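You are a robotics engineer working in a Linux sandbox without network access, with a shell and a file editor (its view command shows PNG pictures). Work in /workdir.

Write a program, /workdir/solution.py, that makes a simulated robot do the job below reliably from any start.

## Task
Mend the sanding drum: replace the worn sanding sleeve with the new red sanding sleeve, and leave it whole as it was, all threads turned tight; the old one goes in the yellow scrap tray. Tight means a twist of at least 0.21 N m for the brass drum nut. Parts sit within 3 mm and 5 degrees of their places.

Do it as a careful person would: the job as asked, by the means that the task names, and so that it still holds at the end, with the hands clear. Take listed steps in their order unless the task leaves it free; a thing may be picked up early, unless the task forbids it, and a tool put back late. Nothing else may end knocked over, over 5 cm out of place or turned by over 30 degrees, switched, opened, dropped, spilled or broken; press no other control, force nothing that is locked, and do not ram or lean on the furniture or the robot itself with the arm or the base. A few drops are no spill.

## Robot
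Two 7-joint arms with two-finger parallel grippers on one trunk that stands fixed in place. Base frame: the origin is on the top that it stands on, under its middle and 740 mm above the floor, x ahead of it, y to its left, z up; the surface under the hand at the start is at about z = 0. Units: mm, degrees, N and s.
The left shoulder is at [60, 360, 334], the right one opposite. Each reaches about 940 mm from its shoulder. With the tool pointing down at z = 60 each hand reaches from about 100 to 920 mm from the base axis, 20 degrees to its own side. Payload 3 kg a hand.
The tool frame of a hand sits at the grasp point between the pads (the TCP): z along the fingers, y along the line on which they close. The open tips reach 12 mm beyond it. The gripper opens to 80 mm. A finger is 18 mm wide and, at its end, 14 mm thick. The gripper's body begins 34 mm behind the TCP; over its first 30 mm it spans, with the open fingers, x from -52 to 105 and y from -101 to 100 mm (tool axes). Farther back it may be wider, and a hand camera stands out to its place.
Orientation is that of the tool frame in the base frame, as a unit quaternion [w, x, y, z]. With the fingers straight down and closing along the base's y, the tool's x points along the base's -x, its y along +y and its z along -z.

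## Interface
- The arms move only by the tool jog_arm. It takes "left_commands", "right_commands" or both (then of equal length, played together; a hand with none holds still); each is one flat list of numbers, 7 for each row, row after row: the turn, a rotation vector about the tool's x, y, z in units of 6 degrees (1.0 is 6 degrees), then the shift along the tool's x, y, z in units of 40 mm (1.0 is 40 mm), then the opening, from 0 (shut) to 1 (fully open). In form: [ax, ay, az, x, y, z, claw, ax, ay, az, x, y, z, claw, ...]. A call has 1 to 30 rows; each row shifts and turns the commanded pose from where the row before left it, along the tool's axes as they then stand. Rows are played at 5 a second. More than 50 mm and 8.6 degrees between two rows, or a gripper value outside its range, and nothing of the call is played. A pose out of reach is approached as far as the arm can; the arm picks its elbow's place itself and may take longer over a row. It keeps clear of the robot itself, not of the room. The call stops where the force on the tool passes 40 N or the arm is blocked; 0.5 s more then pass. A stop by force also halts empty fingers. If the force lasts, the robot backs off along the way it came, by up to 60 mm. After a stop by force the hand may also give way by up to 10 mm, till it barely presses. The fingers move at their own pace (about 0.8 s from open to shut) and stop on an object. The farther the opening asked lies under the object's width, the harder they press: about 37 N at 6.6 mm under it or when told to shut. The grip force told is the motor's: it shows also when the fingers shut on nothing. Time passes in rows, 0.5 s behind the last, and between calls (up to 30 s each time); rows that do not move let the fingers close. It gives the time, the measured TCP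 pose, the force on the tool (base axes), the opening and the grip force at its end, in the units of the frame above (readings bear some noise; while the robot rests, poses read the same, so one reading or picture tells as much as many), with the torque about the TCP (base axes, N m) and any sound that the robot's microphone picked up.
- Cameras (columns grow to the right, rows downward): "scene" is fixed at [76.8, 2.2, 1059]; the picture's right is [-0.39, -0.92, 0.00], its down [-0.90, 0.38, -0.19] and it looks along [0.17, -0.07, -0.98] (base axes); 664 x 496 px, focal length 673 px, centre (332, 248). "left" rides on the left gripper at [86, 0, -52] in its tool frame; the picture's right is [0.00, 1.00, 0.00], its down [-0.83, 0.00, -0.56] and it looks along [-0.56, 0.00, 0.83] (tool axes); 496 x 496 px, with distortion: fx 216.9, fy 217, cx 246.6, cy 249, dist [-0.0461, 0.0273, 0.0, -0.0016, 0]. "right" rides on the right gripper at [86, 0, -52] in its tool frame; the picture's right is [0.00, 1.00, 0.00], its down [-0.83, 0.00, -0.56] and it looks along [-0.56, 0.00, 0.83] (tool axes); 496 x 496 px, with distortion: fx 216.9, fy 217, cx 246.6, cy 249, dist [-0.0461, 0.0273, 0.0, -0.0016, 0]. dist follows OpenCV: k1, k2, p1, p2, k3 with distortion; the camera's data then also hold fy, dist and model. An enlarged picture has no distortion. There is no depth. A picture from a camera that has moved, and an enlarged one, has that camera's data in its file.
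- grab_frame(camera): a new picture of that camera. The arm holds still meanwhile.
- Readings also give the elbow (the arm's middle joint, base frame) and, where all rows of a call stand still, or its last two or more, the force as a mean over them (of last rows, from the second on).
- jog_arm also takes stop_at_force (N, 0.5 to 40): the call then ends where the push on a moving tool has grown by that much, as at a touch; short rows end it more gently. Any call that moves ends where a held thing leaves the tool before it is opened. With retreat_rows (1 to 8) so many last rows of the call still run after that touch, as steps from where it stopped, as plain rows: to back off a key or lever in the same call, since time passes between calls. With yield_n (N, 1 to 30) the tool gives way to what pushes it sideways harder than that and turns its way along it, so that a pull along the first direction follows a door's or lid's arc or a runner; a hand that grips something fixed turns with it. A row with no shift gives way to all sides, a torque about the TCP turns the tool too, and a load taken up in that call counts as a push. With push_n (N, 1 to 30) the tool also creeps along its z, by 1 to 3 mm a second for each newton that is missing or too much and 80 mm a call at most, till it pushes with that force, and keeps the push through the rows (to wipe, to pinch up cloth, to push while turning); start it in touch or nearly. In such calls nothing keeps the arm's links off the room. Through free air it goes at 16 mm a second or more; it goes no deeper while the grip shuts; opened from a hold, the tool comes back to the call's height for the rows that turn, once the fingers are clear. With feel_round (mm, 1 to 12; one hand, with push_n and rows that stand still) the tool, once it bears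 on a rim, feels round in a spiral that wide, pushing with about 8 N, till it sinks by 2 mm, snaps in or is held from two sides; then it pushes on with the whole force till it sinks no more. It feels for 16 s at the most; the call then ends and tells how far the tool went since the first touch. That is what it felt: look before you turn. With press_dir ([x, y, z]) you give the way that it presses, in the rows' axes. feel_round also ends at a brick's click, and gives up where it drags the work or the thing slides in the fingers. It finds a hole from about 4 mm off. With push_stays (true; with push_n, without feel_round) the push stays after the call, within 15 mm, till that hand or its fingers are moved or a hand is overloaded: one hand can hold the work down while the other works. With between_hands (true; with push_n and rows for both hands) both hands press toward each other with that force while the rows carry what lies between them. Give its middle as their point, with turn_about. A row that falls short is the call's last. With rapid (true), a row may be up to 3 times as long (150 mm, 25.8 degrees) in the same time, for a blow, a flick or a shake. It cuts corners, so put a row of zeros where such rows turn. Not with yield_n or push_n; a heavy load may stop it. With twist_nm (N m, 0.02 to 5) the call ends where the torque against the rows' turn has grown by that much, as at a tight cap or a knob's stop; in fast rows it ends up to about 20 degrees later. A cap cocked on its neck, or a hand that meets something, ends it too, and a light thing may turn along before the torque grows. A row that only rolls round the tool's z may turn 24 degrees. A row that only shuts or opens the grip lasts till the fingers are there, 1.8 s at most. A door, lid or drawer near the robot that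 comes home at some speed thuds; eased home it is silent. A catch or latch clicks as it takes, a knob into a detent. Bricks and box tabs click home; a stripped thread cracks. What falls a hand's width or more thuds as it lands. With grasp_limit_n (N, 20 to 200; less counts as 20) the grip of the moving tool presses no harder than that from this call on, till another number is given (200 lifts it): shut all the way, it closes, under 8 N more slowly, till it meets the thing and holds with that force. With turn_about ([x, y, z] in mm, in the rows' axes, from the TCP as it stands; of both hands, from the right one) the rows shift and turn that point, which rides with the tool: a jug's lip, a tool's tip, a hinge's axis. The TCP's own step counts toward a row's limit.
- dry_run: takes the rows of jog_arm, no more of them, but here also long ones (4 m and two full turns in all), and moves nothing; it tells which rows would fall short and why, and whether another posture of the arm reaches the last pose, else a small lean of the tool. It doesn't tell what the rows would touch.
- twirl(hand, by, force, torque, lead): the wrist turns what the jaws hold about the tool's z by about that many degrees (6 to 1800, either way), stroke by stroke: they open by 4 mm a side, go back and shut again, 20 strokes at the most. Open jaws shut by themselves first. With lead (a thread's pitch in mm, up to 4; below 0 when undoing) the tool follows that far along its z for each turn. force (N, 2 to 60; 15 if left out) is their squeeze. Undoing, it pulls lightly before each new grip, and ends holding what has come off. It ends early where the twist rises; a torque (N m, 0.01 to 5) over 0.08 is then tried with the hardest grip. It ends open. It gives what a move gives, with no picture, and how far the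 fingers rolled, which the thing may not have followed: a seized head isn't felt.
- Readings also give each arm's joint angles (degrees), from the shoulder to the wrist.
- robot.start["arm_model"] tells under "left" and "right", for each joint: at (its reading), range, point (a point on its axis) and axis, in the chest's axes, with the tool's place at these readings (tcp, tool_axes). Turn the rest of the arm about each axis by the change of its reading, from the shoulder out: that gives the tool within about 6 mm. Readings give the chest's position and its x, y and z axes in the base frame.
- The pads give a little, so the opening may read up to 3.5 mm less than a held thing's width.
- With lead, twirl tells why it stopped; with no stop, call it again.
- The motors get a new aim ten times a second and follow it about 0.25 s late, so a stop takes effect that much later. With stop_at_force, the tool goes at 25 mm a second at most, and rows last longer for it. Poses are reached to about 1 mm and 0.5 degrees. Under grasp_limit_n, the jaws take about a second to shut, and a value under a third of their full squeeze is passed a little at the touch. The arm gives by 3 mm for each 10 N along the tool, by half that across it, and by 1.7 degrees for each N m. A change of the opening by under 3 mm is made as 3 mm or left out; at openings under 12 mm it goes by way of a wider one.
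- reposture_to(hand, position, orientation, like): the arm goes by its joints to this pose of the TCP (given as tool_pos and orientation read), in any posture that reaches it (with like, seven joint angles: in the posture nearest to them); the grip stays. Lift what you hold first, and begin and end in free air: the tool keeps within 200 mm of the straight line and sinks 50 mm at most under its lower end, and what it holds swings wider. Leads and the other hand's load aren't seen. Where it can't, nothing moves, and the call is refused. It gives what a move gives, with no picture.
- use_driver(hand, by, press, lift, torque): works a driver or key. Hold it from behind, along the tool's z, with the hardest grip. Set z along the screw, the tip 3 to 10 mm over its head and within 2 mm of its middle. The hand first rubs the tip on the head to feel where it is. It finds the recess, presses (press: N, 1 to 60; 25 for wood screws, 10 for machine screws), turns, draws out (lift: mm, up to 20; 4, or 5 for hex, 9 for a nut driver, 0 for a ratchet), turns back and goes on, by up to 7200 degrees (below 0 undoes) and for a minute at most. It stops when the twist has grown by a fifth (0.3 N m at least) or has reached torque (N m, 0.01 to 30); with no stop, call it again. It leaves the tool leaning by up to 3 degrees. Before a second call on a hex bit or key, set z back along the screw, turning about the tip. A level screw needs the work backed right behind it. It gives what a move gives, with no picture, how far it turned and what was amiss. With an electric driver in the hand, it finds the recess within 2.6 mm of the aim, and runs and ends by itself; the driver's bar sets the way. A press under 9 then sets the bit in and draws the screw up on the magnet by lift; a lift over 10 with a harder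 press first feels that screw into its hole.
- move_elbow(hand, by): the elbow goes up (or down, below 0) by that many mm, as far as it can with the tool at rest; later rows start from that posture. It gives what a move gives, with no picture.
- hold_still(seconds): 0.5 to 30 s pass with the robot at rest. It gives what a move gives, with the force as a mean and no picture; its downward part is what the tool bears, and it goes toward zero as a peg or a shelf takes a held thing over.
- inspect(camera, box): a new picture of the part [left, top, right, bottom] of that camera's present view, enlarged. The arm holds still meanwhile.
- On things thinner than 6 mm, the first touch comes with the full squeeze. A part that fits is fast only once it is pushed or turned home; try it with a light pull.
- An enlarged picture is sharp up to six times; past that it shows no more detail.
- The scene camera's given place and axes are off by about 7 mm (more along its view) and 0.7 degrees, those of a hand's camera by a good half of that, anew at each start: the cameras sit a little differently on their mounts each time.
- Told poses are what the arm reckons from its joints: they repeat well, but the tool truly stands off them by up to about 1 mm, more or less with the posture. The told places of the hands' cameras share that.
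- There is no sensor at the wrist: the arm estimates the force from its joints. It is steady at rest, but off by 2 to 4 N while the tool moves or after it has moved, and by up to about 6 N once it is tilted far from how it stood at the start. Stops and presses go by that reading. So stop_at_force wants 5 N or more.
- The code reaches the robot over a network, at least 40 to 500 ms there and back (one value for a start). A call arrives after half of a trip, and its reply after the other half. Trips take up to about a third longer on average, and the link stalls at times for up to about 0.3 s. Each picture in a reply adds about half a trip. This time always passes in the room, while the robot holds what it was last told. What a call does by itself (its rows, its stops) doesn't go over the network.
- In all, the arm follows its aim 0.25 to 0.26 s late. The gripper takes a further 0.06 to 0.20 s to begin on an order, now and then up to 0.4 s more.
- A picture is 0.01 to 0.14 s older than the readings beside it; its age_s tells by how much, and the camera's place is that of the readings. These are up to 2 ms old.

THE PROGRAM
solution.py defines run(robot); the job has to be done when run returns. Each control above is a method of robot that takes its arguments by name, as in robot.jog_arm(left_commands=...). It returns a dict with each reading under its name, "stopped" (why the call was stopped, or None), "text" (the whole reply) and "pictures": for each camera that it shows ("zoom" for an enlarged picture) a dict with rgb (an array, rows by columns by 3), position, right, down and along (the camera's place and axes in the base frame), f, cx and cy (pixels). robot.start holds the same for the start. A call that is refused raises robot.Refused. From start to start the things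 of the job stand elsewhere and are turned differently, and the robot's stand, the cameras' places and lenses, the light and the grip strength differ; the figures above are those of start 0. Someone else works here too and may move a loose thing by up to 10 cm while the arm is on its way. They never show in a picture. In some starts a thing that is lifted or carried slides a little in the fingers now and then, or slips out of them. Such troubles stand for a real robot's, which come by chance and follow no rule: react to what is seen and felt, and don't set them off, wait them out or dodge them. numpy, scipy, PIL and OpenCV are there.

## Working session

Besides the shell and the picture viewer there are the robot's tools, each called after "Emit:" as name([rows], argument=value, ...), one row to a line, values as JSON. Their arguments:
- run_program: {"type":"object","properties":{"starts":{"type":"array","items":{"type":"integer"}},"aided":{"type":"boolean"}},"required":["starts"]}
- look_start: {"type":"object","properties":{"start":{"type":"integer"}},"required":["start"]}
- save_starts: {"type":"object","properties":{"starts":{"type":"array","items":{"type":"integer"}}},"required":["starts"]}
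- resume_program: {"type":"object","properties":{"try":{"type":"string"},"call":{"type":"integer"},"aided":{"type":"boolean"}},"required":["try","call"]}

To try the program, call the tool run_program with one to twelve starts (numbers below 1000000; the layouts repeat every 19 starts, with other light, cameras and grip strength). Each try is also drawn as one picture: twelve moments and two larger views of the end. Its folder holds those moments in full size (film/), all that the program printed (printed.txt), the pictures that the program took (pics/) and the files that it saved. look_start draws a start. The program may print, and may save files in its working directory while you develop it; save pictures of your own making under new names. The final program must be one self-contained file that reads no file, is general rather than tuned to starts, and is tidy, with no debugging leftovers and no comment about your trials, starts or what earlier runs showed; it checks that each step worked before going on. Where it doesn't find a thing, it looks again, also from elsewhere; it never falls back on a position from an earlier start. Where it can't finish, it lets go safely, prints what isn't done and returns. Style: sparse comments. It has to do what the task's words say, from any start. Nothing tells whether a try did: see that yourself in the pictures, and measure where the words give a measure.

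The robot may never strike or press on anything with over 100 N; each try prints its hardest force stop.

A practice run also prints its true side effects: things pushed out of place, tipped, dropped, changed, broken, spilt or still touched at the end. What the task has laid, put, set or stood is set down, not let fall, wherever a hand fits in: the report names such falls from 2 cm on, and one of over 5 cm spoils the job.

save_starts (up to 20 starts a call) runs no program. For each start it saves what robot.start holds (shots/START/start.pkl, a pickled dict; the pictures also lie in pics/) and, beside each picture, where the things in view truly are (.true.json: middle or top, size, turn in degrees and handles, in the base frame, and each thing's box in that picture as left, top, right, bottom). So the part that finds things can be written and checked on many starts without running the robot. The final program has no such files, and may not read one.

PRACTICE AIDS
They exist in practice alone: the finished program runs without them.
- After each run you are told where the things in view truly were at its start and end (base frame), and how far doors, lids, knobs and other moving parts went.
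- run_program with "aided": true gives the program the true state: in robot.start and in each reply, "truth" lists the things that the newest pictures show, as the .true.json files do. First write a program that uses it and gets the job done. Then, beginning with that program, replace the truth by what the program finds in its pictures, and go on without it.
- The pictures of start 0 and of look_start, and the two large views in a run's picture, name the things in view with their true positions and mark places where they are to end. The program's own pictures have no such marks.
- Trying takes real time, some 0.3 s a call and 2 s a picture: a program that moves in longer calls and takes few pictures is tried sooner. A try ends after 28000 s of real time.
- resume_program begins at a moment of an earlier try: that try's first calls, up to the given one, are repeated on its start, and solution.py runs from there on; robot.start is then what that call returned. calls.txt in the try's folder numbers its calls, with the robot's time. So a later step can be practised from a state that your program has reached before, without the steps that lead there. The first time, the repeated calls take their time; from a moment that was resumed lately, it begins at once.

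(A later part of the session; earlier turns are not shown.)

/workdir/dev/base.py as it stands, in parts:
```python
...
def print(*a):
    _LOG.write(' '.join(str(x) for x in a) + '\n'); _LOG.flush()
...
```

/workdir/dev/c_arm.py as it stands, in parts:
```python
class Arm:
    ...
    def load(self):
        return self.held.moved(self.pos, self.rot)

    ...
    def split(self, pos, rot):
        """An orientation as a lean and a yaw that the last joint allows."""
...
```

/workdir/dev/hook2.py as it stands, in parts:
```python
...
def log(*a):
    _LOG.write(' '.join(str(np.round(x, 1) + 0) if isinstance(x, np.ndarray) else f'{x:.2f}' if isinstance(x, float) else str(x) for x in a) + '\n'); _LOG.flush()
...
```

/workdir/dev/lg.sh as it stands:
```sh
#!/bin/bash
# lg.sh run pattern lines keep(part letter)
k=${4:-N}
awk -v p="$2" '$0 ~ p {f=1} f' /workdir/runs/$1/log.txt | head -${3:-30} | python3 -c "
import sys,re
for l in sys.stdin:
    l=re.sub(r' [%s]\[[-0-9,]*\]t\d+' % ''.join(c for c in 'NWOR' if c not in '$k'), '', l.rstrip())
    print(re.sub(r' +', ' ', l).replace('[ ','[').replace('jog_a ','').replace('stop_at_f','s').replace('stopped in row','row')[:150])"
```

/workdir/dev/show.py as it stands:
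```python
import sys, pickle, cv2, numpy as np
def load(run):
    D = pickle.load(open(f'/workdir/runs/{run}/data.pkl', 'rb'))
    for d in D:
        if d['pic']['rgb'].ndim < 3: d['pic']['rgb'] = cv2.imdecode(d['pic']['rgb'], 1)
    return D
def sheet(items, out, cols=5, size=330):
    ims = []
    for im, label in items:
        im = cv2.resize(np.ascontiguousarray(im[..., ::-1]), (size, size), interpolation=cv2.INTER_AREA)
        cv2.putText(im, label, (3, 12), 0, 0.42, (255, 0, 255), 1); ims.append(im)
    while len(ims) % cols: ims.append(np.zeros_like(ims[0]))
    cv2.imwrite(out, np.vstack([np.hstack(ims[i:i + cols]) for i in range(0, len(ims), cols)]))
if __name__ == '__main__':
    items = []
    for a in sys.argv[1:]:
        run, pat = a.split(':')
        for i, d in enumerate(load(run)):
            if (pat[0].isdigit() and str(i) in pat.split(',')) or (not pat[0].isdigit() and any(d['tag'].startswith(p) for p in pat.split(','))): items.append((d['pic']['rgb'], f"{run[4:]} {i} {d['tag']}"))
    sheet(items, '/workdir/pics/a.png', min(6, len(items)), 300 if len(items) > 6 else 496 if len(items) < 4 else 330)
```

```bash
cd /workdir; dev/lg.sh 026_start12 "> find washer" 8 W; grep -B5 -A2 HARD runs/026_start11/log.txt | sed -e 's/ [OR]\[[-0-9,]*\]t[0-9]*//g' -e 's/  */ /g' | cut -c1-230; echo; grep -B42 "does not go onto" runs/026_start24/log.txt | sed -e 's/ [NOR]\[[-0-9,]*\]t[0-9]*//g' -e 's/ E[-0-9,]* / /' -e 's/  */ /g' | cut -c1-130 | head -30; python3 dev/show.py 026_start12:$(grep -A3 "> find washer" runs/026_start12/log.txt | awk '/^  S/{print $2}' | head -1)
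```

```text
> find washer n 146 dry 389
 @511 l p [320.1 -31.5 238.9] F [-0.1 -0.4 -0.6] w 60.50 ff 0.00 E67,303,656 W[280,-87,27]t22
 @513 l p [320.3 -31.6 299.2] F [0.2 -0.3 -0.9] w 60.50 ff 0.20 E31,315,656 W[280,-87,27]t22
 S 40 examine washer share 0.64 top [277.9 -90.2 30.1] tilt 21.00 err [-0.7 -1.5 -2.5] truetilt 22
 S 41 examine washer share 0.61 top [351.5 -301.1 22.6] tilt 179.80 err [71.6 -214.1 1.6] truetilt 22
 S 42 examine washer share 0.82 top [315.4 -53.4 51.3] tilt 149.50 err [36.1 36.5 29.4] truetilt 22
> plan_grasp washer n 152 dry 390
! plan_grasp Trouble no hand can get at the washer
> tighten right n 241 dry 62
 @740 r jog_a p [336. 80.7 180.7] F [0.4 0.6 2.2] w 50.80 ff 0.00 E134,-256,635 N[337,80,139]t0 W[336,81,117]t0 
 @743 r jog_a stop_at_f=8 p [336.4 81.1 143.9] F [ 0.9 -0.3 2.6] w 50.80 ff 0.10 E151,-240,624 N[337,80,139]t0 W[336,81,117]t0 
 @796 r twirl by=720 force=20 torque=0.15 lead=1.25 p [336.6 80.2 141.3] F [ 1.8 -0.3 0.2] w 44.80 ff 0.00 E168,-249,620 N[337,80,136]t0 W[336,81,117]t0 fingers rolled: 720.0
 @849 r twirl by=720 force=20 torque=0.15 lead=1.25 p [337. 80.6 138.3] F [ 0.8 1.3 -0.1] w 44.80 ff 0.00 E177,-251,619 N[337,80,134]t0 W[337,81,117]t0 fingers rolled: 720.0
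 HARD stops so far: 1, the hardest at 40 N
 @885 r twirl by=720 force=20 torque=0.15 lead=1.25 p [336.8 80.2 135.7] F [-0.7 0.7 1.4] w 29.00 ff 0.60 E190,-258,615 N[337,80,132]t0 W[337,81,117]t0 stopped: the force on the tool passed its limit at 40 N (the readings are from
 @912 r twirl by=720 force=20 torque=0.15 lead=1.25 p [336.7 80.4 134.7] F [0.1 1.6 0.8] w 44.80 ff 0.10 E196,-261,614 N[337,80,131]t0 W[337,81,117]t0 fingers rolled: 208.0|stopped: the twist at the wrist rose to the torque asked 

 @534 l jog_a p [272.6 44.6 181.9] F [-0.1 -1.1 -0.1] w 19.70 ff 37.80 W[273,44,166]t0 
> line_up left n 161 dry 32
 @536 l jog_a p [271.9 44. 185.1] F [ 0. -0.4 -0.8] w 19.70 ff 36.70 W[272,44,169]t1 
 S 44 check_grip washer share 0.89 top [272. 43.9 175.4] tilt 0.70 err [ 0.1 -0.1 0.4] truetilt 1
 S 45 look_at_drum drum share 0.86 top [271.8 44.4 141. ] tilt 0.00
 @539 l jog_a p [272.2 44.2 180.2] F [1.1 0.1 1. ] w 19.70 ff 36.70 W[272,44,164]t0 
 @543 l jog_a stop_at_f=7 p [272.9 44.6 162.8] F [1.6 0.8 2.2] w 19.70 ff 37.30 W[273,44,147]t0 stopped in row 11 (left hand): the
 S 46 check_grip washer share 0.89 top [272.8 44.5 153.3] tilt 0.30 err [-0.2 0.4 0.3] truetilt 0
 @546 l jog_a p [272.1 44.7 182.7] F [0.7 0.1 0.5] w 19.70 ff 36.80 W[272,44,167]t0 
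> line_up left n 168 dry 33
 @548 l jog_a p [271.9 44.3 184.3] F [1.2 0.8 2.4] w 19.70 ff 37.10 W[272,44,168]t1 
 @550 l move_ by=250 p [271.6 43.8 184.6] F [0.8 0.3 0.5] w 19.70 ff 36.60 W[272,44,169]t1 
 S 47 check_grip washer share 0.91 top [271.9 43.6 174.8] tilt 0.50 err [-0.1 -0.4 -0.2] truetilt 1
 S 48 look_at_drum drum share 0.85 top [272. 44.2 141. ] tilt 0.00
 @553 l jog_a p [272.9 45.1 179.7] F [0.2 0.8 2.2] w 19.70 ff 36.50 W[273,45,164]t0 
 @556 l jog_a stop_at_f=7 p [273.2 44.7 162.8] F [0.3 1.3 1.8] w 19.70 ff 36.70 W[273,44,147]t0 stopped in row 11 (left hand): the
 S 49 check_grip washer share 0.91 top [273.2 44.5 153.3] tilt 0.10 err [0.2 0.5 0.3] truetilt 0
 @559 l jog_a p [272.8 44.6 182.7] F [ 1.5 -0.6 0.6] w 19.70 ff 36.50 W[273,45,167]t1 
> line_up left n 176 dry 34
 @561 l jog_a p [272.9 44.6 184.4] F [1.2 0.1 0.9] w 19.70 ff 36.90 W[273,45,169]t1 
 S 50 check_grip washer share 0.90 top [273. 44.3 174.7] tilt 0.40 err [ 0. -0.6 -0.3] truetilt 1
 S 51 look_at_drum drum share 0.82 top [272.2 43.9 140.3] tilt 0.00
 @564 l jog_a p [271. 44.5 179.7] F [1.1 0.6 1.7] w 19.70 ff 37.00 W[271,44,164]t0 
 @567 l jog_a stop_at_f=7 p [271.1 44. 163. ] F [ 0.6 -0.8 2.3] w 19.70 ff 37.10 W[271,44,147]t0 stopped in row 12 (left hand): th
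 S 52 check_grip washer share 0.88 top [271. 43.8 153.6] tilt 0.70 err [ 0. -0.2 0.6] truetilt 0
 @570 l jog_a p [271.4 44.3 183.2] F [ 0.5 -0.7 1.5] w 19.70 ff 36.80 W[271,44,167]t0 
> line_up left n 183 dry 35
 @572 l jog_a p [271.7 43.9 183.7] F [1.2 0.2 1.8] w 19.70 ff 36.60 W[272,44,168]t1 
 S 53 check_grip washer share 0.90 top [271.9 43.7 174.1] tilt 0.50 err [-0.1 -0.2 0.1] truetilt 1
 S 54 look_at_drum drum share 0.86 top [272.4 44.3 141. ] tilt 0.00
```

View /workdir/pics/a.png

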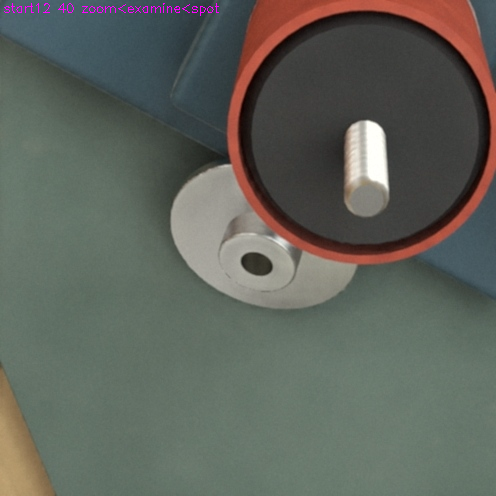

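```bash
cd /workdir; cat > dev/att.py <<'E'
import sys, glob, re, collections
for tag in sys.argv[1:]:
    cnt = collections.defaultdict(list)
    for r in sorted(glob.glob(f'/workdir/runs/{tag}_*')):
        part = None; n = 0; slipped = False
        for l in list(open(r + '/log.txt')) + ['> transfer x n']:
            if l.startswith('> transfer'):
                if n: cnt[part].append(n)
                part = l[11:].split(' n ')[0].strip(); n = 0
            if 'stop_at_f=7 ' in l: n += 1
    print(tag, dict(cnt))
E
python3 dev/att.py 016 021 023 024 026; awk '$2>=524 && $2<=536' runs/026_start24/calls.txt; grep -B50 "does not go onto" runs/026_start24/log.txt | sed -e 's/ [NOR]\[[-0-9,]*\]t[0-9]*//g' -e 's/ E[-0-9,]* / /' -e 's/  */ /g' | cut -c1-130 | head -9; python3 - <<'E'
import pickle
D=pickle.load(open('/workdir/runs/026_start24/data.pkl','rb'))
print(D[45]['truth']['new red sanding sleeve'], D[45]['truth']['sanding drum'])
E
```

```text
016 {'red sleeve': [1, 1, 1, 1, 1, 1, 1, 1, 1, 1], 'washer': [1, 1, 1, 1, 1, 1, 1, 1, 1, 1], 'nut': [1, 1, 1, 1, 4, 4, 2, 4, 1, 1]}
021 {'red sleeve': [1, 1, 1, 1, 1, 1], 'washer': [1, 1, 1, 1, 1, 1], 'nut': [1, 1, 1, 1, 1]}
023 {'red sleeve': [1, 1, 1, 1, 1, 1, 3, 1], 'washer': [1, 1, 1, 1, 1, 1, 1, 1], 'nut': [1, 1, 1, 3, 1, 1, 1, 2]}
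024 {'red sleeve': [1, 1, 1, 1, 1, 1, 1], 'washer': [1, 1, 1, 1, 3, 1, 1], 'nut': [1, 1, 1, 1, 1, 1]}
026 {'red sleeve': [1, 2, 1, 1, 1, 1, 1, 1], 'washer': [1, 1, 1, 1, 1, 10, 1], 'nut': [1, 1, 1, 1, 1, 1]}
187 524.9 s jog_arm
188 525.4 s inspect
189 526.4 s inspect
190 527.9 s jog_arm
191 531.3 s jog_arm
192 531.8 s inspect
193 534.1 s jog_arm
194 534.7 s dry_run
> line_up left n 153 dry 31
 @523 l jog_a p [324.6 -11.5 146.7] F [0.3 0.1 0.3] w 20.00 ff 37.20 W[325,-12,137]t0 
 @525 l jog_a p [271.2 44. 178.5] F [-0.4 0.2 1.2] w 19.70 ff 36.60 W[271,44,163]t1 
 S 41 check_grip washer share 0.88 top [271. 44. 168.9] tilt 1.10 err [-0.1 0. -0.1] truetilt 1
 S 42 look_at_drum drum share 0.83 top [271.8 44.2 141. ] tilt 0.00
 @528 l jog_a p [271.9 44.9 179.3] F [0. 1.1 0.6] w 19.70 ff 36.20 W[272,45,163]t0 
 @531 l jog_a stop_at_f=7 p [271.6 44.4 161.6] F [ 0.6 -0.1 0.1] w 19.70 ff 37.20 W[272,44,146]t0 stopped in row 11 (left hand): t
 S 43 check_grip washer share 0.90 top [271.4 44.3 152.1] tilt 0.40 err [-0.6 0.2 0.1] truetilt 0
 @534 l jog_a p [272.6 44.6 181.9] F [-0.1 -1.1 -0.1] w 19.70 ff 37.80 W[273,44,166]t0 
{'name': 'new red sanding sleeve', 'centre': [272.0, 45.0, 85.0], 'size': [54.0, 54.0, 50.0], 'yaw': -53.0, 'tilt': 0, 'foot_top_z': [60.0, 110.0]} {'name': 'sanding drum', 'centre': [272.0, 34.0, 77.0], 'size': [182.0, 100.0, 129.0], 'yaw': -87.0, 'tilt': 0, 'foot_top_z': [12.0, 141.0]}
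```

```bash
cd /workdir; wc -l dev/*.py | tail -40; cat dev/build.sh; cat dev/a_base.py dev/b_vision.py
```

```text
   188 dev/a_base.py
    11 dev/att.py
   372 dev/b_vision.py
    80 dev/base.py
   231 dev/c_arm.py
   711 dev/d_job.py
    18 dev/e1.py
    18 dev/e10.py
    24 dev/e11.py
     7 dev/e12.py
    27 dev/e13.py
    24 dev/e14.py
    13 dev/e15.py
    18 dev/e2.py
    43 dev/e3.py
    46 dev/e4.py
    21 dev/e5.py
   130 dev/e6.py
    28 dev/e7.py
    12 dev/e8.py
   128 dev/e9.py
    10 dev/ed.py
     5 dev/el.py
    37 dev/hook.py
    72 dev/hook2.py
    29 dev/hook_drop.py
    16 dev/hook_twist.py
    10 dev/mont.py
   188 dev/p1_motion.py
    50 dev/p3_plan.py
    20 dev/show.py
    28 dev/vt.py
    18 dev/xhead.py
  2633 total
#!/bin/bash
cd /workdir; cat dev/a_base.py dev/b_vision.py dev/c_arm.py dev/d_job.py "$@" > solution.py; python3 -c "import ast;ast.parse(open('solution.py').read())" && wc -l solution.py
"""Replaces the worn sleeve of a sanding drum that stands in a vice."""
import math
from contextlib import suppress
from dataclasses import dataclass
from itertools import product

import cv2
import numpy as np
from scipy import ndimage
from scipy.optimize import least_squares
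from scipy.spatial.transform import Rotation

UP = np.array([0.0, 0.0, 1.0])

# Sizes of the kit in mm; heights are above the bench.
BOARD_Z, CORE_Z, STUD_Z = 12.0, 110.0, 141.0
PASSING_Z, CARRYING_Z = STUD_Z + 22, 77.0
TRAY_FLOOR_Z, TRAY_RIM_Z, TRAY_HALF = 16.0, 42.0, 65.0
PITCH, THREAD_TURNS = 1.25, 6.5
LEAFLET_WIDTH, LEAFLET_LEAN = 420, 0.42
# The vice as blocks: offset from the drum (taken both ways), half sizes, height.
VICE = ((0, (80, 50), 22), (0, (32, 39), 52), (68, (38, 7), 40), (72, (8, 17), 46), (100, (4, 36), 38))
SEATING_NM, TIGHTENING_NM = 0.15, 0.4
FRAME_PX = 496


class Trouble(Exception):
    """A step that did not work."""


class Slipped(Trouble):
    """The held part has left the fingers."""


@dataclass(frozen=True)
class Part:
    """A round part; depths are measured from its top face."""
    name: str
    colour: str
    cylinders: tuple  # radius, upper depth, lower depth
    bores: tuple = ()  # radius, depth
    seat_z: float = 0.0  # of the top face when the part is on the drum
    grip_depth: float = 0.0

    @property
    def radius(self):
        return max(c[0] for c in self.cylinders)

    @property
    def height(self):
        return max(c[2] for c in self.cylinders)

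    @property
    def reversible(self):
        return len(self.cylinders) == 1


TUBE = ((27.0, 0, 50),), ((25.0, 0), (25.0, 50))
NUT = Part("nut", "brass", ((14.6, 0, 12), (9.0, 12, 17)), ((4.2, 0), (4.2, 17)), 140.0, 3.5)
WASHER = Part("washer", "steel", ((10.5, 0, 9), (27.0, 9, 12)), ((4.3, 0), (4.3, 12)), 123.0, -3.8)
WORN = Part("worn sleeve", "tan", *TUBE, 110.0, 0.0)
RED = Part("red sleeve", "red", *TUBE, 110.0, 3.0)
BLUE = Part("blue sleeve", "blue", *TUBE)
CORE = Part("core", "black", ((4.0, 0.8, 31), (22.5, 31, 36), (24.6, 36, 81), (27.0, 81, 84)), (), STUD_Z)


def drum_with(parts):
    """The drum as one shape, with these parts in their places."""
    cylinders, bores = [], []
    for part in (CORE, *parts):
        depth = STUD_Z - part.seat_z
        cylinders += [(r, a + depth, b + depth) for r, a, b in part.cylinders]
        bores += [(r, a + depth) for r, a in part.bores[:1] if r > 10]
    return Part("drum", "", tuple(cylinders), tuple(bores), STUD_Z)


def unit(v):
    return np.asarray(v, float) / np.linalg.norm(v)


def distance(a, b):
    return float(np.linalg.norm(np.subtract(a, b)))


def angle(a, b):
    return math.degrees(math.acos(np.clip(a @ b, -1, 1)))


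def turn(degrees):
    return Rotation.from_rotvec(degrees, degrees=True).as_matrix()


def rotvec(rot):
    return Rotation.from_matrix(rot).as_rotvec(degrees=True)


def swing(a, b):
    """The shortest rotation that takes direction a to direction b."""
    normal = np.cross(a, b)
    if np.linalg.norm(normal) < 1e-9:
        normal = np.cross(a, [1.0, 0.3, 0.1])
    return turn(unit(normal) * angle(a, b))


def down(yaw):
    return turn([0, 0, yaw]) @ np.diag([-1.0, 1.0, -1.0])


def at(xy, z):
    return np.array([xy[0], xy[1], z], float)


@dataclass
class Pose:
    """Where a round part is: the middle of its top face and its axis."""
    top: np.ndarray
    axis: np.ndarray

    @property
    def tilt(self):
        return angle(self.axis, UP)

    def middle(self, part):
        return self.top - self.axis * part.height / 2

    def reversed(self, part):
        return Pose(self.top - self.axis * part.height, -self.axis)

    def moved(self, pos, rot):
        return Pose(pos + rot @ self.top, rot @ self.axis)

    def seen_from(self, pos, rot):
        return Pose(rot.T @ (self.top - pos), rot.T @ self.axis)


def upright(xy, z):
    return Pose(at(xy, z), UP)


def material(part, pose, inset=0.0, count=16):
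    """Points on the rims of a part, or that far inside them."""
    t = np.arange(count) * 2 * math.pi / count
    rings = [np.column_stack([(r - inset) * np.cos(t), (r - inset) * np.sin(t), np.full(count, -depth)])
             for r, a, b in part.cylinders for depth in np.linspace(a + inset, b - inset, 3)]
    return np.vstack(rings) @ swing(UP, pose.axis).T + pose.top


def lowest(part, pose):
    return material(part, pose)[:, 2].min()


@dataclass
class Block:
    """A rectangle on the bench."""
    middle: np.ndarray
    yaw: float
    half: np.ndarray

    def local(self, points):
        return (points[..., :2] - self.middle) @ turn([0, 0, self.yaw])[:2, :2]

    def outside(self, points):
        return signed_distance(*np.moveaxis(np.abs(self.local(points)) - self.half, -1, 0))


def signed_distance(a, b):
    """The distance to a shape that is bounded by two distances at right angles."""
    return np.hypot(np.maximum(a, 0), np.maximum(b, 0)) + np.minimum(np.maximum(a, b), 0)


def box_points(x, y, z, spacing):
    axes = [np.linspace(lo, hi, math.ceil((hi - lo) / spacing) + 1) for lo, hi in (x, y, z)]
    points = np.stack(np.meshgrid(*axes), -1).reshape(-1, 3)
    return points[((points == points.min(0)) | (points == points.max(0))).any(1)]


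def finger_boxes(opening):
    half = opening / 2
    boxes = [box_points((-9, 9), (half, half + 14), (-10, 12), 8),
             box_points((-10, 10), (half + 4, half + 36), (-34, -10), 12)]
    return boxes + [box * [1, -1, 1] for box in boxes]


HAND_BODY = np.vstack([box_points((-52, 36), (-101, 101), (-110, -34), 20),
                       box_points((36, 105), (-22, 22), (-80, -34), 15),
                       box_points((-50, 50), (-50, 50), (-260, -110), 30)])


# Hue from, hue to (degrees), least and most saturation.
COLOURS = {"red": (-14, 18, 0.42, 1), "blue": (198, 232, 0.45, 1), "brass": (28, 64, 0.42, 1),
           "yellow": (34, 62, 0.48, 1), "tan": (12, 95, 0.07, 0.44), "steel": (-60, 300, 0, 0.12),
           "green": (95, 222, 0.06, 0.45)}
DIRECTIONS = np.arange(8) * math.pi / 8


def colour_mask(rgb, colour):
    hue, saturation, value = cv2.split(cv2.cvtColor(rgb.astype(np.float32) / 255, cv2.COLOR_RGB2HSV))
    hue = (hue + 60) % 360 - 60
    first, last, least, most = COLOURS[colour]
    bright = value > (0.24 if colour == "steel" else 0.03)
    return bright & (hue >= first) & (hue <= last) & (saturation >= least) & (saturation <= most)


@dataclass
class Mount:
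    """Where a camera sits in its tool frame."""
    eye: np.ndarray
    axes: np.ndarray

    @classmethod
    def told(cls, picture, pos, rot):
        axes = np.column_stack([picture[k] for k in ("right", "down", "along")])
        return cls(rot.T @ (picture["position"] - pos), rot.T @ axes)

    def nudged(self, values):
        return Mount(self.eye + values[:3], turn(values[3:6]) @ self.axes)


class View:
    """A pinhole picture from a hand camera."""

    def __init__(self, picture, pos, rot, opening, mount):
        self.rgb = np.asarray(picture["rgb"], np.uint8)
        self.smooth = cv2.GaussianBlur(self.rgb.astype(np.float32), (0, 0), 1.1)
        self.f, self.centre = picture["f"], np.array([picture["cx"], picture["cy"]])
        self.pos, self.rot = pos, rot
        self.set_mount(mount)
        self.blind = np.zeros(self.rgb.shape[:2], np.uint8)
        for box in finger_boxes(opening):
            self.cover(box @ rot.T + pos)

    def set_mount(self, mount):
        self.eye, self.axes = self.pos + self.rot @ mount.eye, self.rot @ mount.axes

    def squash(self, pose, direction, share):
        """Lets a round outline stand for one that is pressed oval along a direction."""
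        across = unit(np.cross(direction, pose.axis))
        stretch = np.eye(3) - share * np.outer(direction, direction) + share / 2 * np.outer(across, across)
        self.eye, self.axes = pose.top + np.linalg.solve(stretch, self.eye - pose.top), stretch @ self.axes

    def cover(self, points):
        pixels = np.clip(self.project(points), -5000, 5000).astype(np.int32)
        cv2.fillConvexPoly(self.blind, cv2.convexHull(pixels), 1)

    def project(self, points):
        local = (points - self.eye) @ self.axes
        return self.centre + self.f * local[..., :2] / np.maximum(local[..., 2:], 1.0)

    def scale(self, point):
        return self.f / max((point - self.eye) @ self.axes[:, 2], 1.0)

    def on_plane(self, pixels, z):
        rays = np.concatenate([(pixels - self.centre) / self.f, np.ones_like(pixels[..., :1])], -1) @ self.axes.T
        return self.eye + rays * (z - self.eye[2]) / np.minimum(rays[..., 2:], -1e-3)

    def pick(self, image, pixels, outside=0):
        size = np.array(image.shape[1::-1])
        index = np.round(pixels).astype(int)
        inside = ((index >= 0) & (index < size)).all(-1)
        index = np.clip(index, 0, size - 1)
        return np.where(inside, image[index[..., 1], index[..., 0]], outside)

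    def mask(self, colour):
        return colour_mask(self.smooth, colour)

    def shows(self, pixels):
        return self.pick(self.blind, pixels, 1) == 0


def behind(points, eye, radius, upper, lower):
    """Which points a cylinder about the z axis hides from the eye."""
    ray = eye - points
    a = (ray[:, :2] ** 2).sum(1) + 1e-9
    b = (ray[:, :2] * points[:, :2]).sum(1) / a
    square = b * b - ((points[:, :2] ** 2).sum(1) - radius ** 2) / a
    half = np.sqrt(np.maximum(square, 0))
    slab = np.sort((np.array([[-upper], [-lower]]) - points[:, 2]) / (ray[:, 2] + 1e-9), axis=0)
    return (square > 0) & (np.maximum(np.maximum(-b - half, slab[0]), 0) < np.minimum(half - b, slab[1]))


def outline(part, pose, view, spacing):
    """Points on the edges that the camera should see, and their normals in the picture."""
    frame = swing(UP, pose.axis)
    eye = frame.T @ (view.eye - pose.top)
    points, tangents = [], []
    circles = [(r, depth) for r, *depths in part.cylinders for depth in depths] + list(part.bores)
    for r, depth in circles:
        t = np.linspace(0, 2 * math.pi, max(20, int(2 * math.pi * r / spacing)), endpoint=False)
        points.append(np.column_stack([r * np.cos(t), r * np.sin(t), np.full(len(t), -depth)]))
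        tangents.append(np.column_stack([-np.sin(t), np.cos(t), 0 * t]))
    for r, upper, lower in part.cylinders:
        if np.hypot(*eye[:2]) > r:
            depths = np.arange(upper + 1, lower - 0.5, spacing)
            for side in (-1, 1):
                t = math.atan2(eye[1], eye[0]) + side * math.acos(r / np.hypot(*eye[:2]))
                points.append([r * math.cos(t), r * math.sin(t), 0] - depths[:, None] * UP)
                tangents.append(np.tile(UP, (len(depths), 1)))
    points, tangents = np.vstack(points), np.vstack(tangents)
    seen = ~np.any([behind(points, eye, r - 0.05, a + 0.05, b - 0.05) for r, a, b in part.cylinders], axis=0)
    points = points[seen] @ frame.T + pose.top
    pixels = view.project(points)
    along = view.project(points + 0.1 * tangents[seen] @ frame.T) - pixels
    normals = along[:, ::-1] * [1, -1] / (np.linalg.norm(along, axis=1, keepdims=True) + 1e-9)
    return points, pixels, normals


def match_edges(part, pose, view, reach):
    """For each outline point in sight: the point, its normal, the edge found and its weight."""
    points, pixels, normals = outline(part, pose, view, 1.5)
    shown = view.shows(pixels)
    points, pixels, normals = points[shown], pixels[shown], normals[shown]
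    if not len(points):
        return points, normals, pixels, np.zeros(0)
    span = max(2.5, reach * view.scale(pose.top))
    steps = np.arange(-math.ceil(span) - 2, math.ceil(span) + 3)
    profile = 0
    for shift in (-2, 0, 2):
        line = (pixels + shift * normals[:, ::-1] * [1, -1])[:, None] + steps[:, None] * normals[:, None]
        profile = profile + cv2.remap(view.smooth, line.astype(np.float32), None, cv2.INTER_LINEAR,
                                      borderMode=cv2.BORDER_REPLICATE) / 3
    contrast = np.linalg.norm(np.gradient(np.log(profile + 25), axis=1), axis=2)
    before, here, after = contrast[:, :-2], contrast[:, 1:-1], contrast[:, 2:]
    merit = (here >= before) * (here > after) * here / (here + 0.06) * np.exp(-(steps[1:-1] / span) ** 2)
    row, best = np.arange(len(points)), merit.argmax(1)
    a, b, c = before[row, best], here[row, best], after[row, best]
    offset = steps[1:-1][best] + np.clip(0.5 * (c - a) / np.maximum(2 * b - a - c, 1e-6), -0.5, 0.5)
    weight = np.clip((b - 0.012) / 0.025, 0, 1) * (merit[row, best] > 0)
    return points, normals, pixels + offset[:, None] * normals, weight


def misfit(view, points, normals, edges):
    """Distances in mm between outline points and their edges."""
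    if not len(points):
        return np.zeros(0)
    return ((view.project(points) - edges) * normals).sum(1) / view.scale(points.mean(0))


def fit(part, pose, view, free, reaches):
    """Moves a pose till its outline lies on the edges; a and b are its two tilts."""
    slots = ["xyzab".index(k) for k in free]
    for reach in reaches:
        points, normals, edges, weight = match_edges(part, pose, view, reach)
        pivot, frame = pose.middle(part), swing(UP, pose.axis)

        def motion(values):
            full = np.zeros(5)
            full[slots] = values
            rot = turn(frame[:, :2] @ full[3:])
            return pivot + full[:3] - rot @ pivot, rot

        def residuals(values):
            shift, rot = motion(values)
            return np.concatenate([0.02 * values, weight * misfit(view, points @ rot.T + shift, normals, edges)])

        values = least_squares(residuals, np.zeros(len(slots)), loss="cauchy", f_scale=reach / 3, max_nfev=6).x
        pose = pose.moved(*motion(values))
    return pose


@dataclass
class Sighting:
    pose: Pose
    share: float  # of the outline that the picture bears out
    merit: float


def judge(part, pose, view):
    """How well a picture bears a pose out, by edges of every direction and by colour."""
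    points, normals, edges, weight = match_edges(part, pose, view, 0.6)
    limit = max(0.5, 1.0 / view.scale(pose.top))
    found = weight / (1 + (misfit(view, points, normals, edges) / limit) ** 4)
    share = found.sum() / max(len(points), 0.5 * len(outline(part, pose, view, 1.5)[0]))
    facing = (normals @ [np.cos(DIRECTIONS), np.sin(DIRECTIONS)]) ** 4
    share = min(share, 0.2 + (found @ facing / (facing.sum(0) + 1e-9)).min())
    if part.colour:
        pixels = view.project(material(part, pose, 1.2))
        pixels = pixels[view.shows(pixels)]
        coloured = view.pick(view.mask(part.colour), pixels).sum() / max(len(pixels), 1)
        share *= min(1.0, (0.8 if part.colour == "steel" else 0.3) + coloured * 1.2)
    return Sighting(pose, share, found.sum() * share)


class Scanner:
    """Slides a part's outline over a coarse copy of a picture."""

    def __init__(self, part, view, near, coarseness):
        self.part, self.view = part, view
        self.shrink = min(1.0, 1 / (coarseness * view.scale(near)))
        small = cv2.resize(view.rgb, None, fx=self.shrink, fy=self.shrink, interpolation=cv2.INTER_AREA)
        gy, gx = np.gradient(np.log(cv2.GaussianBlur(small.astype(np.float32), (0, 0), 0.6) + 25), axis=(0, 1))
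        maps = []
        for t in DIRECTIONS:
            across = np.linalg.norm(gx * math.cos(t) + gy * math.sin(t), axis=2)
            along = np.linalg.norm(gy * math.cos(t) - gx * math.sin(t), axis=2)
            edge = np.maximum(across - along, 0)
            edge = edge / (edge + 0.04)
            maps.append((edge + cv2.dilate(edge, np.ones((3, 3)))) / 2)
        colour = colour_mask(small, part.colour) if part.colour else np.zeros(small.shape[:2])
        self.maps = np.array(maps + [colour], np.float32)
        self.maps[:, cv2.resize(view.blind, small.shape[1::-1]) > 0] = 0.3
        self.maps = np.pad(self.maps, ((0, 0), (1, 1), (1, 1)), constant_values=0.3)

    def best_shift(self, pose, span):
        part, view = self.part, self.view
        _, pixels, normals = outline(part, pose, view, 4.0)
        middle = pose.middle(part)
        scale = view.scale(middle)
        reach = math.ceil(span * scale * self.shrink)
        steps = np.arange(-reach, reach + 1)

        def mean(layers, pixels):
            u, v = np.round((pixels + 0.5) * self.shrink + 0.5).astype(int).T
            rows = np.clip(v[:, None] + steps, 0, self.maps.shape[1] - 1)
            columns = np.clip(u[:, None] + steps, 0, self.maps.shape[2] - 1)
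            return self.maps[np.reshape(layers, (-1, 1, 1)), rows[:, :, None], columns[:, None, :]].mean(0)

        score = mean(np.round(np.arctan2(normals[:, 1], normals[:, 0]) * 8 / math.pi).astype(int) % 8, pixels)
        if part.colour:
            rim = view.project(material(part, pose, -4.0)).astype(np.float32)
            inside = mean(8, view.project(material(part, pose, 1.5, 8)))
            score += (0.1 if part.colour == "steel" else 0.5) * (inside - mean(8, cv2.convexHull(rim)[:, 0]))
        row, column = np.unravel_index(score.argmax(), score.shape)
        shift = view.axes[:, :2] @ [steps[column], steps[row]] / (scale * self.shrink)
        return float(score.max()), Pose(pose.top + shift, pose.axis)


def search(part, view, guesses, span, free="xyzab", tries=4):
    """The best fit of a part within span mm of any of the guessed poses."""
    coarseness = 1.6 if part.reversible else 1.0
    scanner = Scanner(part, view, guesses[0].top, coarseness)
    ranked = sorted((scanner.best_shift(guess, span) for guess in guesses), key=lambda hit: -hit[0])
    reaches = [r for r in (4, 3, 3, 2, 2, 1.2, 0.8, 0.6, 0.6) if r <= 2.5 * coarseness]
    sightings = [judge(part, fit(part, pose, view, free, reaches), view) for _, pose in ranked[:tries]]
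    best = max(sightings, key=lambda s: s.merit)
    step = 1.5 * distance(best.pose.top, view.eye) / part.radius
    rivals = along_sight(best.pose, view, (-step, step)) if "z" in free else []
    if "a" in free and not part.reversible:
        _, upper, lower = max(part.cylinders)
        rivals.append(Pose(best.pose.top - best.pose.axis * (upper + lower), -best.pose.axis))
    sightings += [judge(part, fit(part, pose, view, free, (1, 0.8, 0.6, 0.6)), view) for pose in rivals]
    return max(sightings, key=lambda s: s.merit)


def along_sight(pose, view, depths):
    return [Pose(pose.top + depth * unit(pose.top - view.eye), pose.axis) for depth in depths]


def calibrate(mount, shape, sightings):
    """The true mount and the place of an upright shape, from several views of it."""
    matches = []
    for view, pose in sightings:
        points, normals, edges, weight = match_edges(shape, pose, view, 0.6)
        matches.append((view, points - pose.top, normals, edges, 6 * weight / np.linalg.norm(weight)))

    def residuals(values):
        out = [values[:3] / 8, values[3:6] / 0.4]
        for view, points, normals, edges, weight in matches:
            view.set_mount(mount.nudged(values))
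            out.append(weight * misfit(view, points + at(values[6:], shape.seat_z), normals, edges))
        return np.concatenate(out)

    values = least_squares(residuals, np.concatenate([np.zeros(6), sightings[0][1].top[:2]])).x
    return mount.nudged(values), values[6:]


def axes_for(part, step):
    """Directions for a part's axis, about step degrees apart."""
    axes = []
    for tilt in range(0, 91 if part.reversible else 181, step):
        count = max(1, round(360 * math.sin(math.radians(tilt)) / step))
        headings = np.arange(count // 2 if part.reversible and tilt == 90 else count) * 360 / count
        axes += [turn([0, 0, heading]) @ turn([0, tilt, 0]) @ UP for heading in headings]
    return axes


def resting(part, xy, axis, floor):
    pose = Pose(at(xy, 0) + axis * part.height / 2, axis)
    return Pose(pose.top + UP * (floor - lowest(part, pose)), axis)


def candidates(part, view, shapes, count):
    """The likeliest places in a wide picture, for a part lying like one of the given poses."""
    scanner = Scanner(part, view, view.on_plane(view.centre * [1, 0.6], 0), 1.3)
    hits = []
    for x in range(110, 520, 50):
        for y in range(-475, 500, 50):
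            for shape in shapes:
                guess = Pose(shape.top + [x, y, 0], shape.axis)
                middle = guess.middle(part)
                if view.shows(view.project(middle)) and view.scale(middle) > 0.3:
                    score, pose = scanner.best_shift(guess, 27)
                    hits.append((score, view.on_plane(view.project(pose.middle(part)), middle[2])))
    places = []
    for _, place in sorted(hits, key=lambda hit: -hit[0]):
        if len(places) < count and all(distance(place[:2], other[:2]) > 30 for other in places):
            places.append(place)
    return places


MAP_GRID = np.stack(np.meshgrid(np.arange(60, 560, 2.0), np.arange(-560, 560, 2.0), indexing="ij"), -1)


def top_view(view, image, z):
    """A picture laid flat on the plane at height z."""
    pixels = view.project(np.dstack([MAP_GRID, np.full(MAP_GRID.shape[:2], z)]))
    return view.pick(image, pixels) * view.shows(pixels)


def patches(mask):
    """The connected patches of a top view as rectangles, the largest first."""
    labels, count = ndimage.label(ndimage.binary_opening(mask, iterations=2))
    sizes = ndimage.sum(mask, labels, range(1, count + 1))
    rectangles = [cv2.minAreaRect(MAP_GRID[labels == i + 1].astype(np.float32)) for i in np.argsort(-sizes)[:5]]
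    return [Block(np.array(middle), yaw, np.array(size) / 2 + 1) for middle, size, yaw in rectangles]


def find_board(views):
    mask = np.any([top_view(view, view.mask("green"), BOARD_Z) for view in views], axis=0)
    return next((b for b in patches(mask) if 100 < b.half.min() < 150 and b.half.max() > 200), None)


def find_tray(view):
    yellow = view.mask("yellow")
    for block in patches(top_view(view, yellow, TRAY_RIM_Z) & top_view(view, yellow, TRAY_FLOOR_Z)):
        if np.abs(block.half - TRAY_HALF).max() < 10:
            return Block(block.middle, block.yaw, np.full(2, TRAY_HALF))
    return None


def blueness(views, z, combine):
    maps = [top_view(view, np.log((view.smooth[..., 2] + 10) / (view.smooth[..., 0] + 10)), z) for view in views]
    return combine(maps, axis=0)


def vice_yaw(views, drum):
    """The heading of the vice's plate, which is bluer than the board."""
    near = np.linalg.norm(MAP_GRID - drum, axis=2) < 100
    blue = blueness(views, 22, np.max)[near]
    blue = np.clip(blue, *np.percentile(blue, [35, 80]))
    return max(range(0, 180, 2), key=lambda yaw: blue[Block(drum, yaw, VICE[0][1]).outside(MAP_GRID[near]) < 0].mean())


def find_leaflet(views, board):
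    """The foot of the leaflet, where wood gives way to paper behind the board; if unsure, all that side."""
    blue = blueness(views, 0, np.min)
    step = np.roll(blue, -2, 0) - np.roll(blue, 2, 0)
    back = board.middle[0] + board.half.min()
    row, column = np.indices(step.shape)
    best, foot = 0.12, Block(np.array([back + 22, 0]), 0, np.array([0, 1000]))
    for yaw in range(-12, 13):
        rows = row - math.tan(math.radians(yaw)) * MAP_GRID[..., 1] / 2
        places = np.dstack([MAP_GRID[0, 0, 0] + 2 * rows, MAP_GRID[..., 1]])
        sheared = ndimage.map_coordinates(step, [rows, column], order=1)
        score = ndimage.uniform_filter1d(sheared, LEAFLET_WIDTH // 2, mode="constant")
        score *= np.abs(places[..., 0] - back - 65) < 45
        if score.max() > best:
            best, foot = score.max(), Block(places.reshape(-1, 2)[score.argmax()], yaw, np.array([0, LEAFLET_WIDTH / 2]))
    return foot
```

```bash
cd /workdir; cat dev/c_arm.py
```

```text
class Arm:
    def __init__(self, robot, side, state):
        self.robot, self.side, self.state = robot, side, state
        self.sign = 1 if side == "left" else -1
        self.shoulder = np.array(state["arm_model"][side]["point"][0][:2])
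        self.wrist_middle = np.mean(state["arm_model"][side]["range"][6])
        self.aim = self.pos, self.rot
        self.opening = min(self.width, 80.0)
        self.mount = self.lens = None
        self.part = self.held = None  # what the hand holds, and its pose in the tool frame

    def reading(self, name):
        return self.state[f"{self.side}_{name}"]

    @property
    def pos(self):
        return np.array(self.reading("tool_pos"), float)

    @property
    def rot(self):
        w, x, y, z = self.reading("orientation")
        return Rotation.from_quat([x, y, z, w]).as_matrix()

    @property
    def width(self):
        return self.reading("gripper_width")

    @property
    def squeeze(self):
        return self.reading("finger_force")

    @property
    def load(self):
        return self.held.moved(self.pos, self.rot)

    def call(self, name, **args):
        reply = getattr(self.robot, name)(**args)
        self.state.update(reply)
        return reply

    def picture(self, box):
        picture = self.call("inspect", camera=self.side, box=[int(v) for v in box])["pictures"]["zoom"]
        self.mount = self.mount or Mount.told(picture, self.pos, self.rot)
        return View(picture, self.pos, self.rot, self.width, self.mount)

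    def wide(self):
        view = self.picture([0, 0, FRAME_PX, FRAME_PX])
        self.lens = view.f, view.centre
        return view

    def zoom(self, point, half):
        """An enlarged picture of what lies within half mm of a point."""
        f, centre = self.lens
        local = (self.rot.T @ (point - self.pos) - self.mount.eye) @ self.mount.axes
        depth = max(local[2], 30.0)
        size = int(np.clip(half * f * np.linalg.norm(local) / depth ** 2, FRAME_PX / 12, FRAME_PX / 2))
        middle = np.clip(centre + f * local[:2] / depth, size, FRAME_PX - size).astype(int)
        return self.picture([*middle - size, *middle + size])

    def reach(self, pos):
        return distance(pos[:2], self.shoulder)

    def easy_yaw(self, pos):
        """The yaw at which the last joint is in the middle of its range."""
        dx, dy = pos[:2] - self.shoulder
        return math.degrees(math.atan2(dy, dx)) - 45 * self.sign

    def split(self, pos, rot):
        """An orientation as a lean and a yaw that the last joint allows."""
        lean = swing(-UP, rot[:, 2])
        flat = lean.T @ rot
        wound = self.sign * (self.reading("joint angles")[6] - self.wrist_middle)
        middle = self.easy_yaw(pos) + np.clip(wound, -29, 29)
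        yaw = math.degrees(math.atan2(-flat[1, 0], -flat[0, 0]))
        return rotvec(lean), middle + (yaw - middle + 180) % 360 - 180

    def wrist_turn(self, pos, rot):
        return abs(self.split(pos, rot)[1] - self.easy_yaw(pos))

    def between(self, poses, step, swivel):
        """Poses in short steps along a chain of poses."""
        out = [poses[0]]
        for (start, start_rot), (goal, goal_rot) in zip(poses, poses[1:]):
            (lean0, yaw0), (lean1, yaw1) = self.split(start, start_rot), self.split(goal, goal_rot)
            count = math.ceil(max(1, distance(goal, start) / step, (distance(lean1, lean0) + abs(yaw1 - yaw0)) / swivel))
            out += [(start + t * (goal - start), turn(lean0 + t * (lean1 - lean0)) @ down(yaw0 + t * (yaw1 - yaw0)))
                    for t in np.arange(1, count + 1) / count]
        return out

    def commands(self, poses):
        claw = min(max(self.opening / 80, 0.0), 1.0)
        rows = [[*rotvec(rot.T @ next_rot) / 6, *rot.T @ (next_pos - pos) / 40, claw]
                for (pos, rot), (next_pos, next_rot) in zip(poses, poses[1:])]
        return {f"{self.side}_commands": [float(v) for row in rows for v in row]}

    def can_follow(self, poses):
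        try:
            reply = self.robot.dry_run(**self.commands(self.between([self.aim, *poses], 110, 28)))
        except self.robot.Refused:
            return False
        return "fall short" not in reply["text"]

    def follow(self, poses, step=45.0, swivel=7.5, **options):
        """Moves through the poses; gives the reason if the arm was stopped."""
        poses = self.between([self.aim, *poses], step, swivel)
        for first in range(0, len(poses) - 1, 30):
            chunk = poses[first:first + 31]
            stopped = self.call("jog_arm", **self.commands(chunk), **options)["stopped"]
            # Rows start from the commanded pose, which the readings only scatter about.
            pos, rot = chunk[-1]
            trust = 1.0 if stopped or distance(pos, self.pos) > 2.5 else 0.3
            self.aim = pos + trust * (self.pos - pos), turn(trust * rotvec(self.rot @ rot.T)) @ rot
            if "left the tool" in (stopped or ""):
                self.jaws(self.opening)
            self.feel_grip()
            if stopped:
                return stopped
        return None

    def feel_grip(self):
        if self.part and (self.width < 10 or self.squeeze < 1.5):
            raise Slipped(f"the {self.part.name} slipped out of the fingers")

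    def move(self, pos, rot=None, step=45.0, **options):
        return self.follow([(pos, self.aim[1] if rot is None else rot)], step, **options)

    def shift(self, by, step=45.0, **options):
        return self.move(self.aim[0] + by, None, step, **options)

    def is_at(self, pos, rot, slack=4):
        return distance(self.pos, pos) < slack and np.linalg.norm(rotvec(self.rot.T @ rot)) < slack

    def jaws(self, opening, **options):
        self.opening = opening
        self.call("jog_arm", **self.commands([self.aim, self.aim]), **options)

    def release(self, opening):
        self.part = self.held = None
        self.jaws(min(opening, 80.0))

    def raise_elbow(self):
        """Brings a drooping elbow up again; False if it still sticks out towards the walls."""
        ahead, elbow = unit(self.pos[:2] - self.shoulder), self.reading("elbow")[:2] - self.shoulder
        if abs(ahead[0] * elbow[1] - ahead[1] * elbow[0]) > 110:
            self.call("move_elbow", hand=self.side, by=250)
            self.aim = self.pos, self.rot
        return self.sign * (self.reading("elbow")[1] - self.shoulder[1]) < 190

    def reposture(self, pos, rot):
        x, y, z, w = Rotation.from_matrix(rot).as_quat()
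        self.call("reposture_to", hand=self.side, position=[float(v) for v in pos],
                  orientation=[float(v) for v in (w, x, y, z)])
        self.aim = self.pos, self.rot

    def twirl(self, by, torque):
        reply = self.call("twirl", hand=self.side, by=by, force=20, torque=torque, lead=math.copysign(PITCH, by))
        self.aim = self.pos, self.rot
        self.opening = self.width
        return reply["text"]


def part_gap(points, part, pose):
    offset = points - pose.top
    depth = -offset @ pose.axis
    out = np.linalg.norm(offset + depth[:, None] * pose.axis, axis=1)
    return min(signed_distance(out - r, np.maximum(upper - depth, depth - lower)).min()
               for r, upper, lower in part.cylinders)


class Bench:
    """Where the things were last seen, and how much room they leave."""
    DRUM_HULL = Part("drum", "", ((15.0, 0, 26), (27.0, 26, STUD_Z)))

    def __init__(self):
        self.board = self.tray = self.leaflet = self.drum = self.vice_yaw = None
        self.mounted = [WORN, WASHER, NUT]
        self.loose = {}

    @property
    def mapped(self):
        return self.vice_yaw is not None

    def drum_shape(self, without=None):
        return drum_with(part for part in self.mounted if part != without)

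    def could_hold(self, part, pose):
        """Whether a part can lie like that: on the bench, on the vice or on the drum."""
        middle = pose.middle(part)
        aside = distance(middle[:2], self.drum) if self.mapped else math.inf
        ceiling = 145 if aside < 45 else 65 if aside < 130 else 45
        elsewhere = all(distance(middle, place.middle(other)) > 12 or other.radius != part.radius
                        for other, place in self.loose.items() if other != part)
        return -14 < lowest(part, pose) < ceiling and elsewhere

    def pose(self, part):
        return upright(self.drum, part.seat_z) if part in self.mounted else self.loose[part]

    def floor(self, points):
        return np.where(self.tray.outside(points) < 0, TRAY_FLOOR_Z, BOARD_Z * (self.board.outside(points) < 0))

    def passing_height(self, points):
        away = np.linalg.norm(points[:, :2] - self.drum, axis=1)
        return np.clip(PASSING_Z - 1.7 * (away - 32), CARRYING_Z, PASSING_Z)

    def vice_gap(self, points):
        along = turn([0, 0, self.vice_yaw])[:2, 0]
        return min(signed_distance(Block(self.drum + side * along, self.vice_yaw, half).outside(points),
                                   points[:, 2] - height).min()
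                   for offset, half, height in VICE for side in {offset, -offset})

    def gap(self, points, ignore=None):
        """The least distance from the points to anything that stands on the bench."""
        behind_foot, along = self.leaflet.local(points).T
        before_face = (LEAFLET_LEAN * points[:, 2] - behind_foot) / math.hypot(1, LEAFLET_LEAN)
        leaflet = signed_distance(before_face - 12, np.abs(along) - self.leaflet.half[1] - 20)
        rim = signed_distance(np.abs(self.tray.outside(points) + 4) - 4, points[:, 2] - TRAY_RIM_Z)
        drum = part_gap(points, self.drum_shape(ignore), upright(self.drum, STUD_Z))
        return min(leaflet.min(), rim.min(), self.vice_gap(points), drum,
                   *(part_gap(points, part, pose) for part, pose in self.loose.items() if part != ignore))

    def hand_gap(self, pos, rot, opening, ignore=None):
        """The room round a hand; below zero if it would touch the floor."""
        body = HAND_BODY @ rot.T + pos
        points = np.vstack([body, np.vstack(finger_boxes(opening)) @ rot.T + pos])
        headroom = points[:, 2] - self.floor(points)
        if headroom.min() < 0.5 or headroom[:len(body)].min() < 4:
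            return -99.0
        hull_gap = part_gap(body, self.DRUM_HULL, upright(self.drum, STUD_Z))
        return min(self.gap(points[len(body):], ignore), self.gap(body, ignore) - 3, hull_gap)
```

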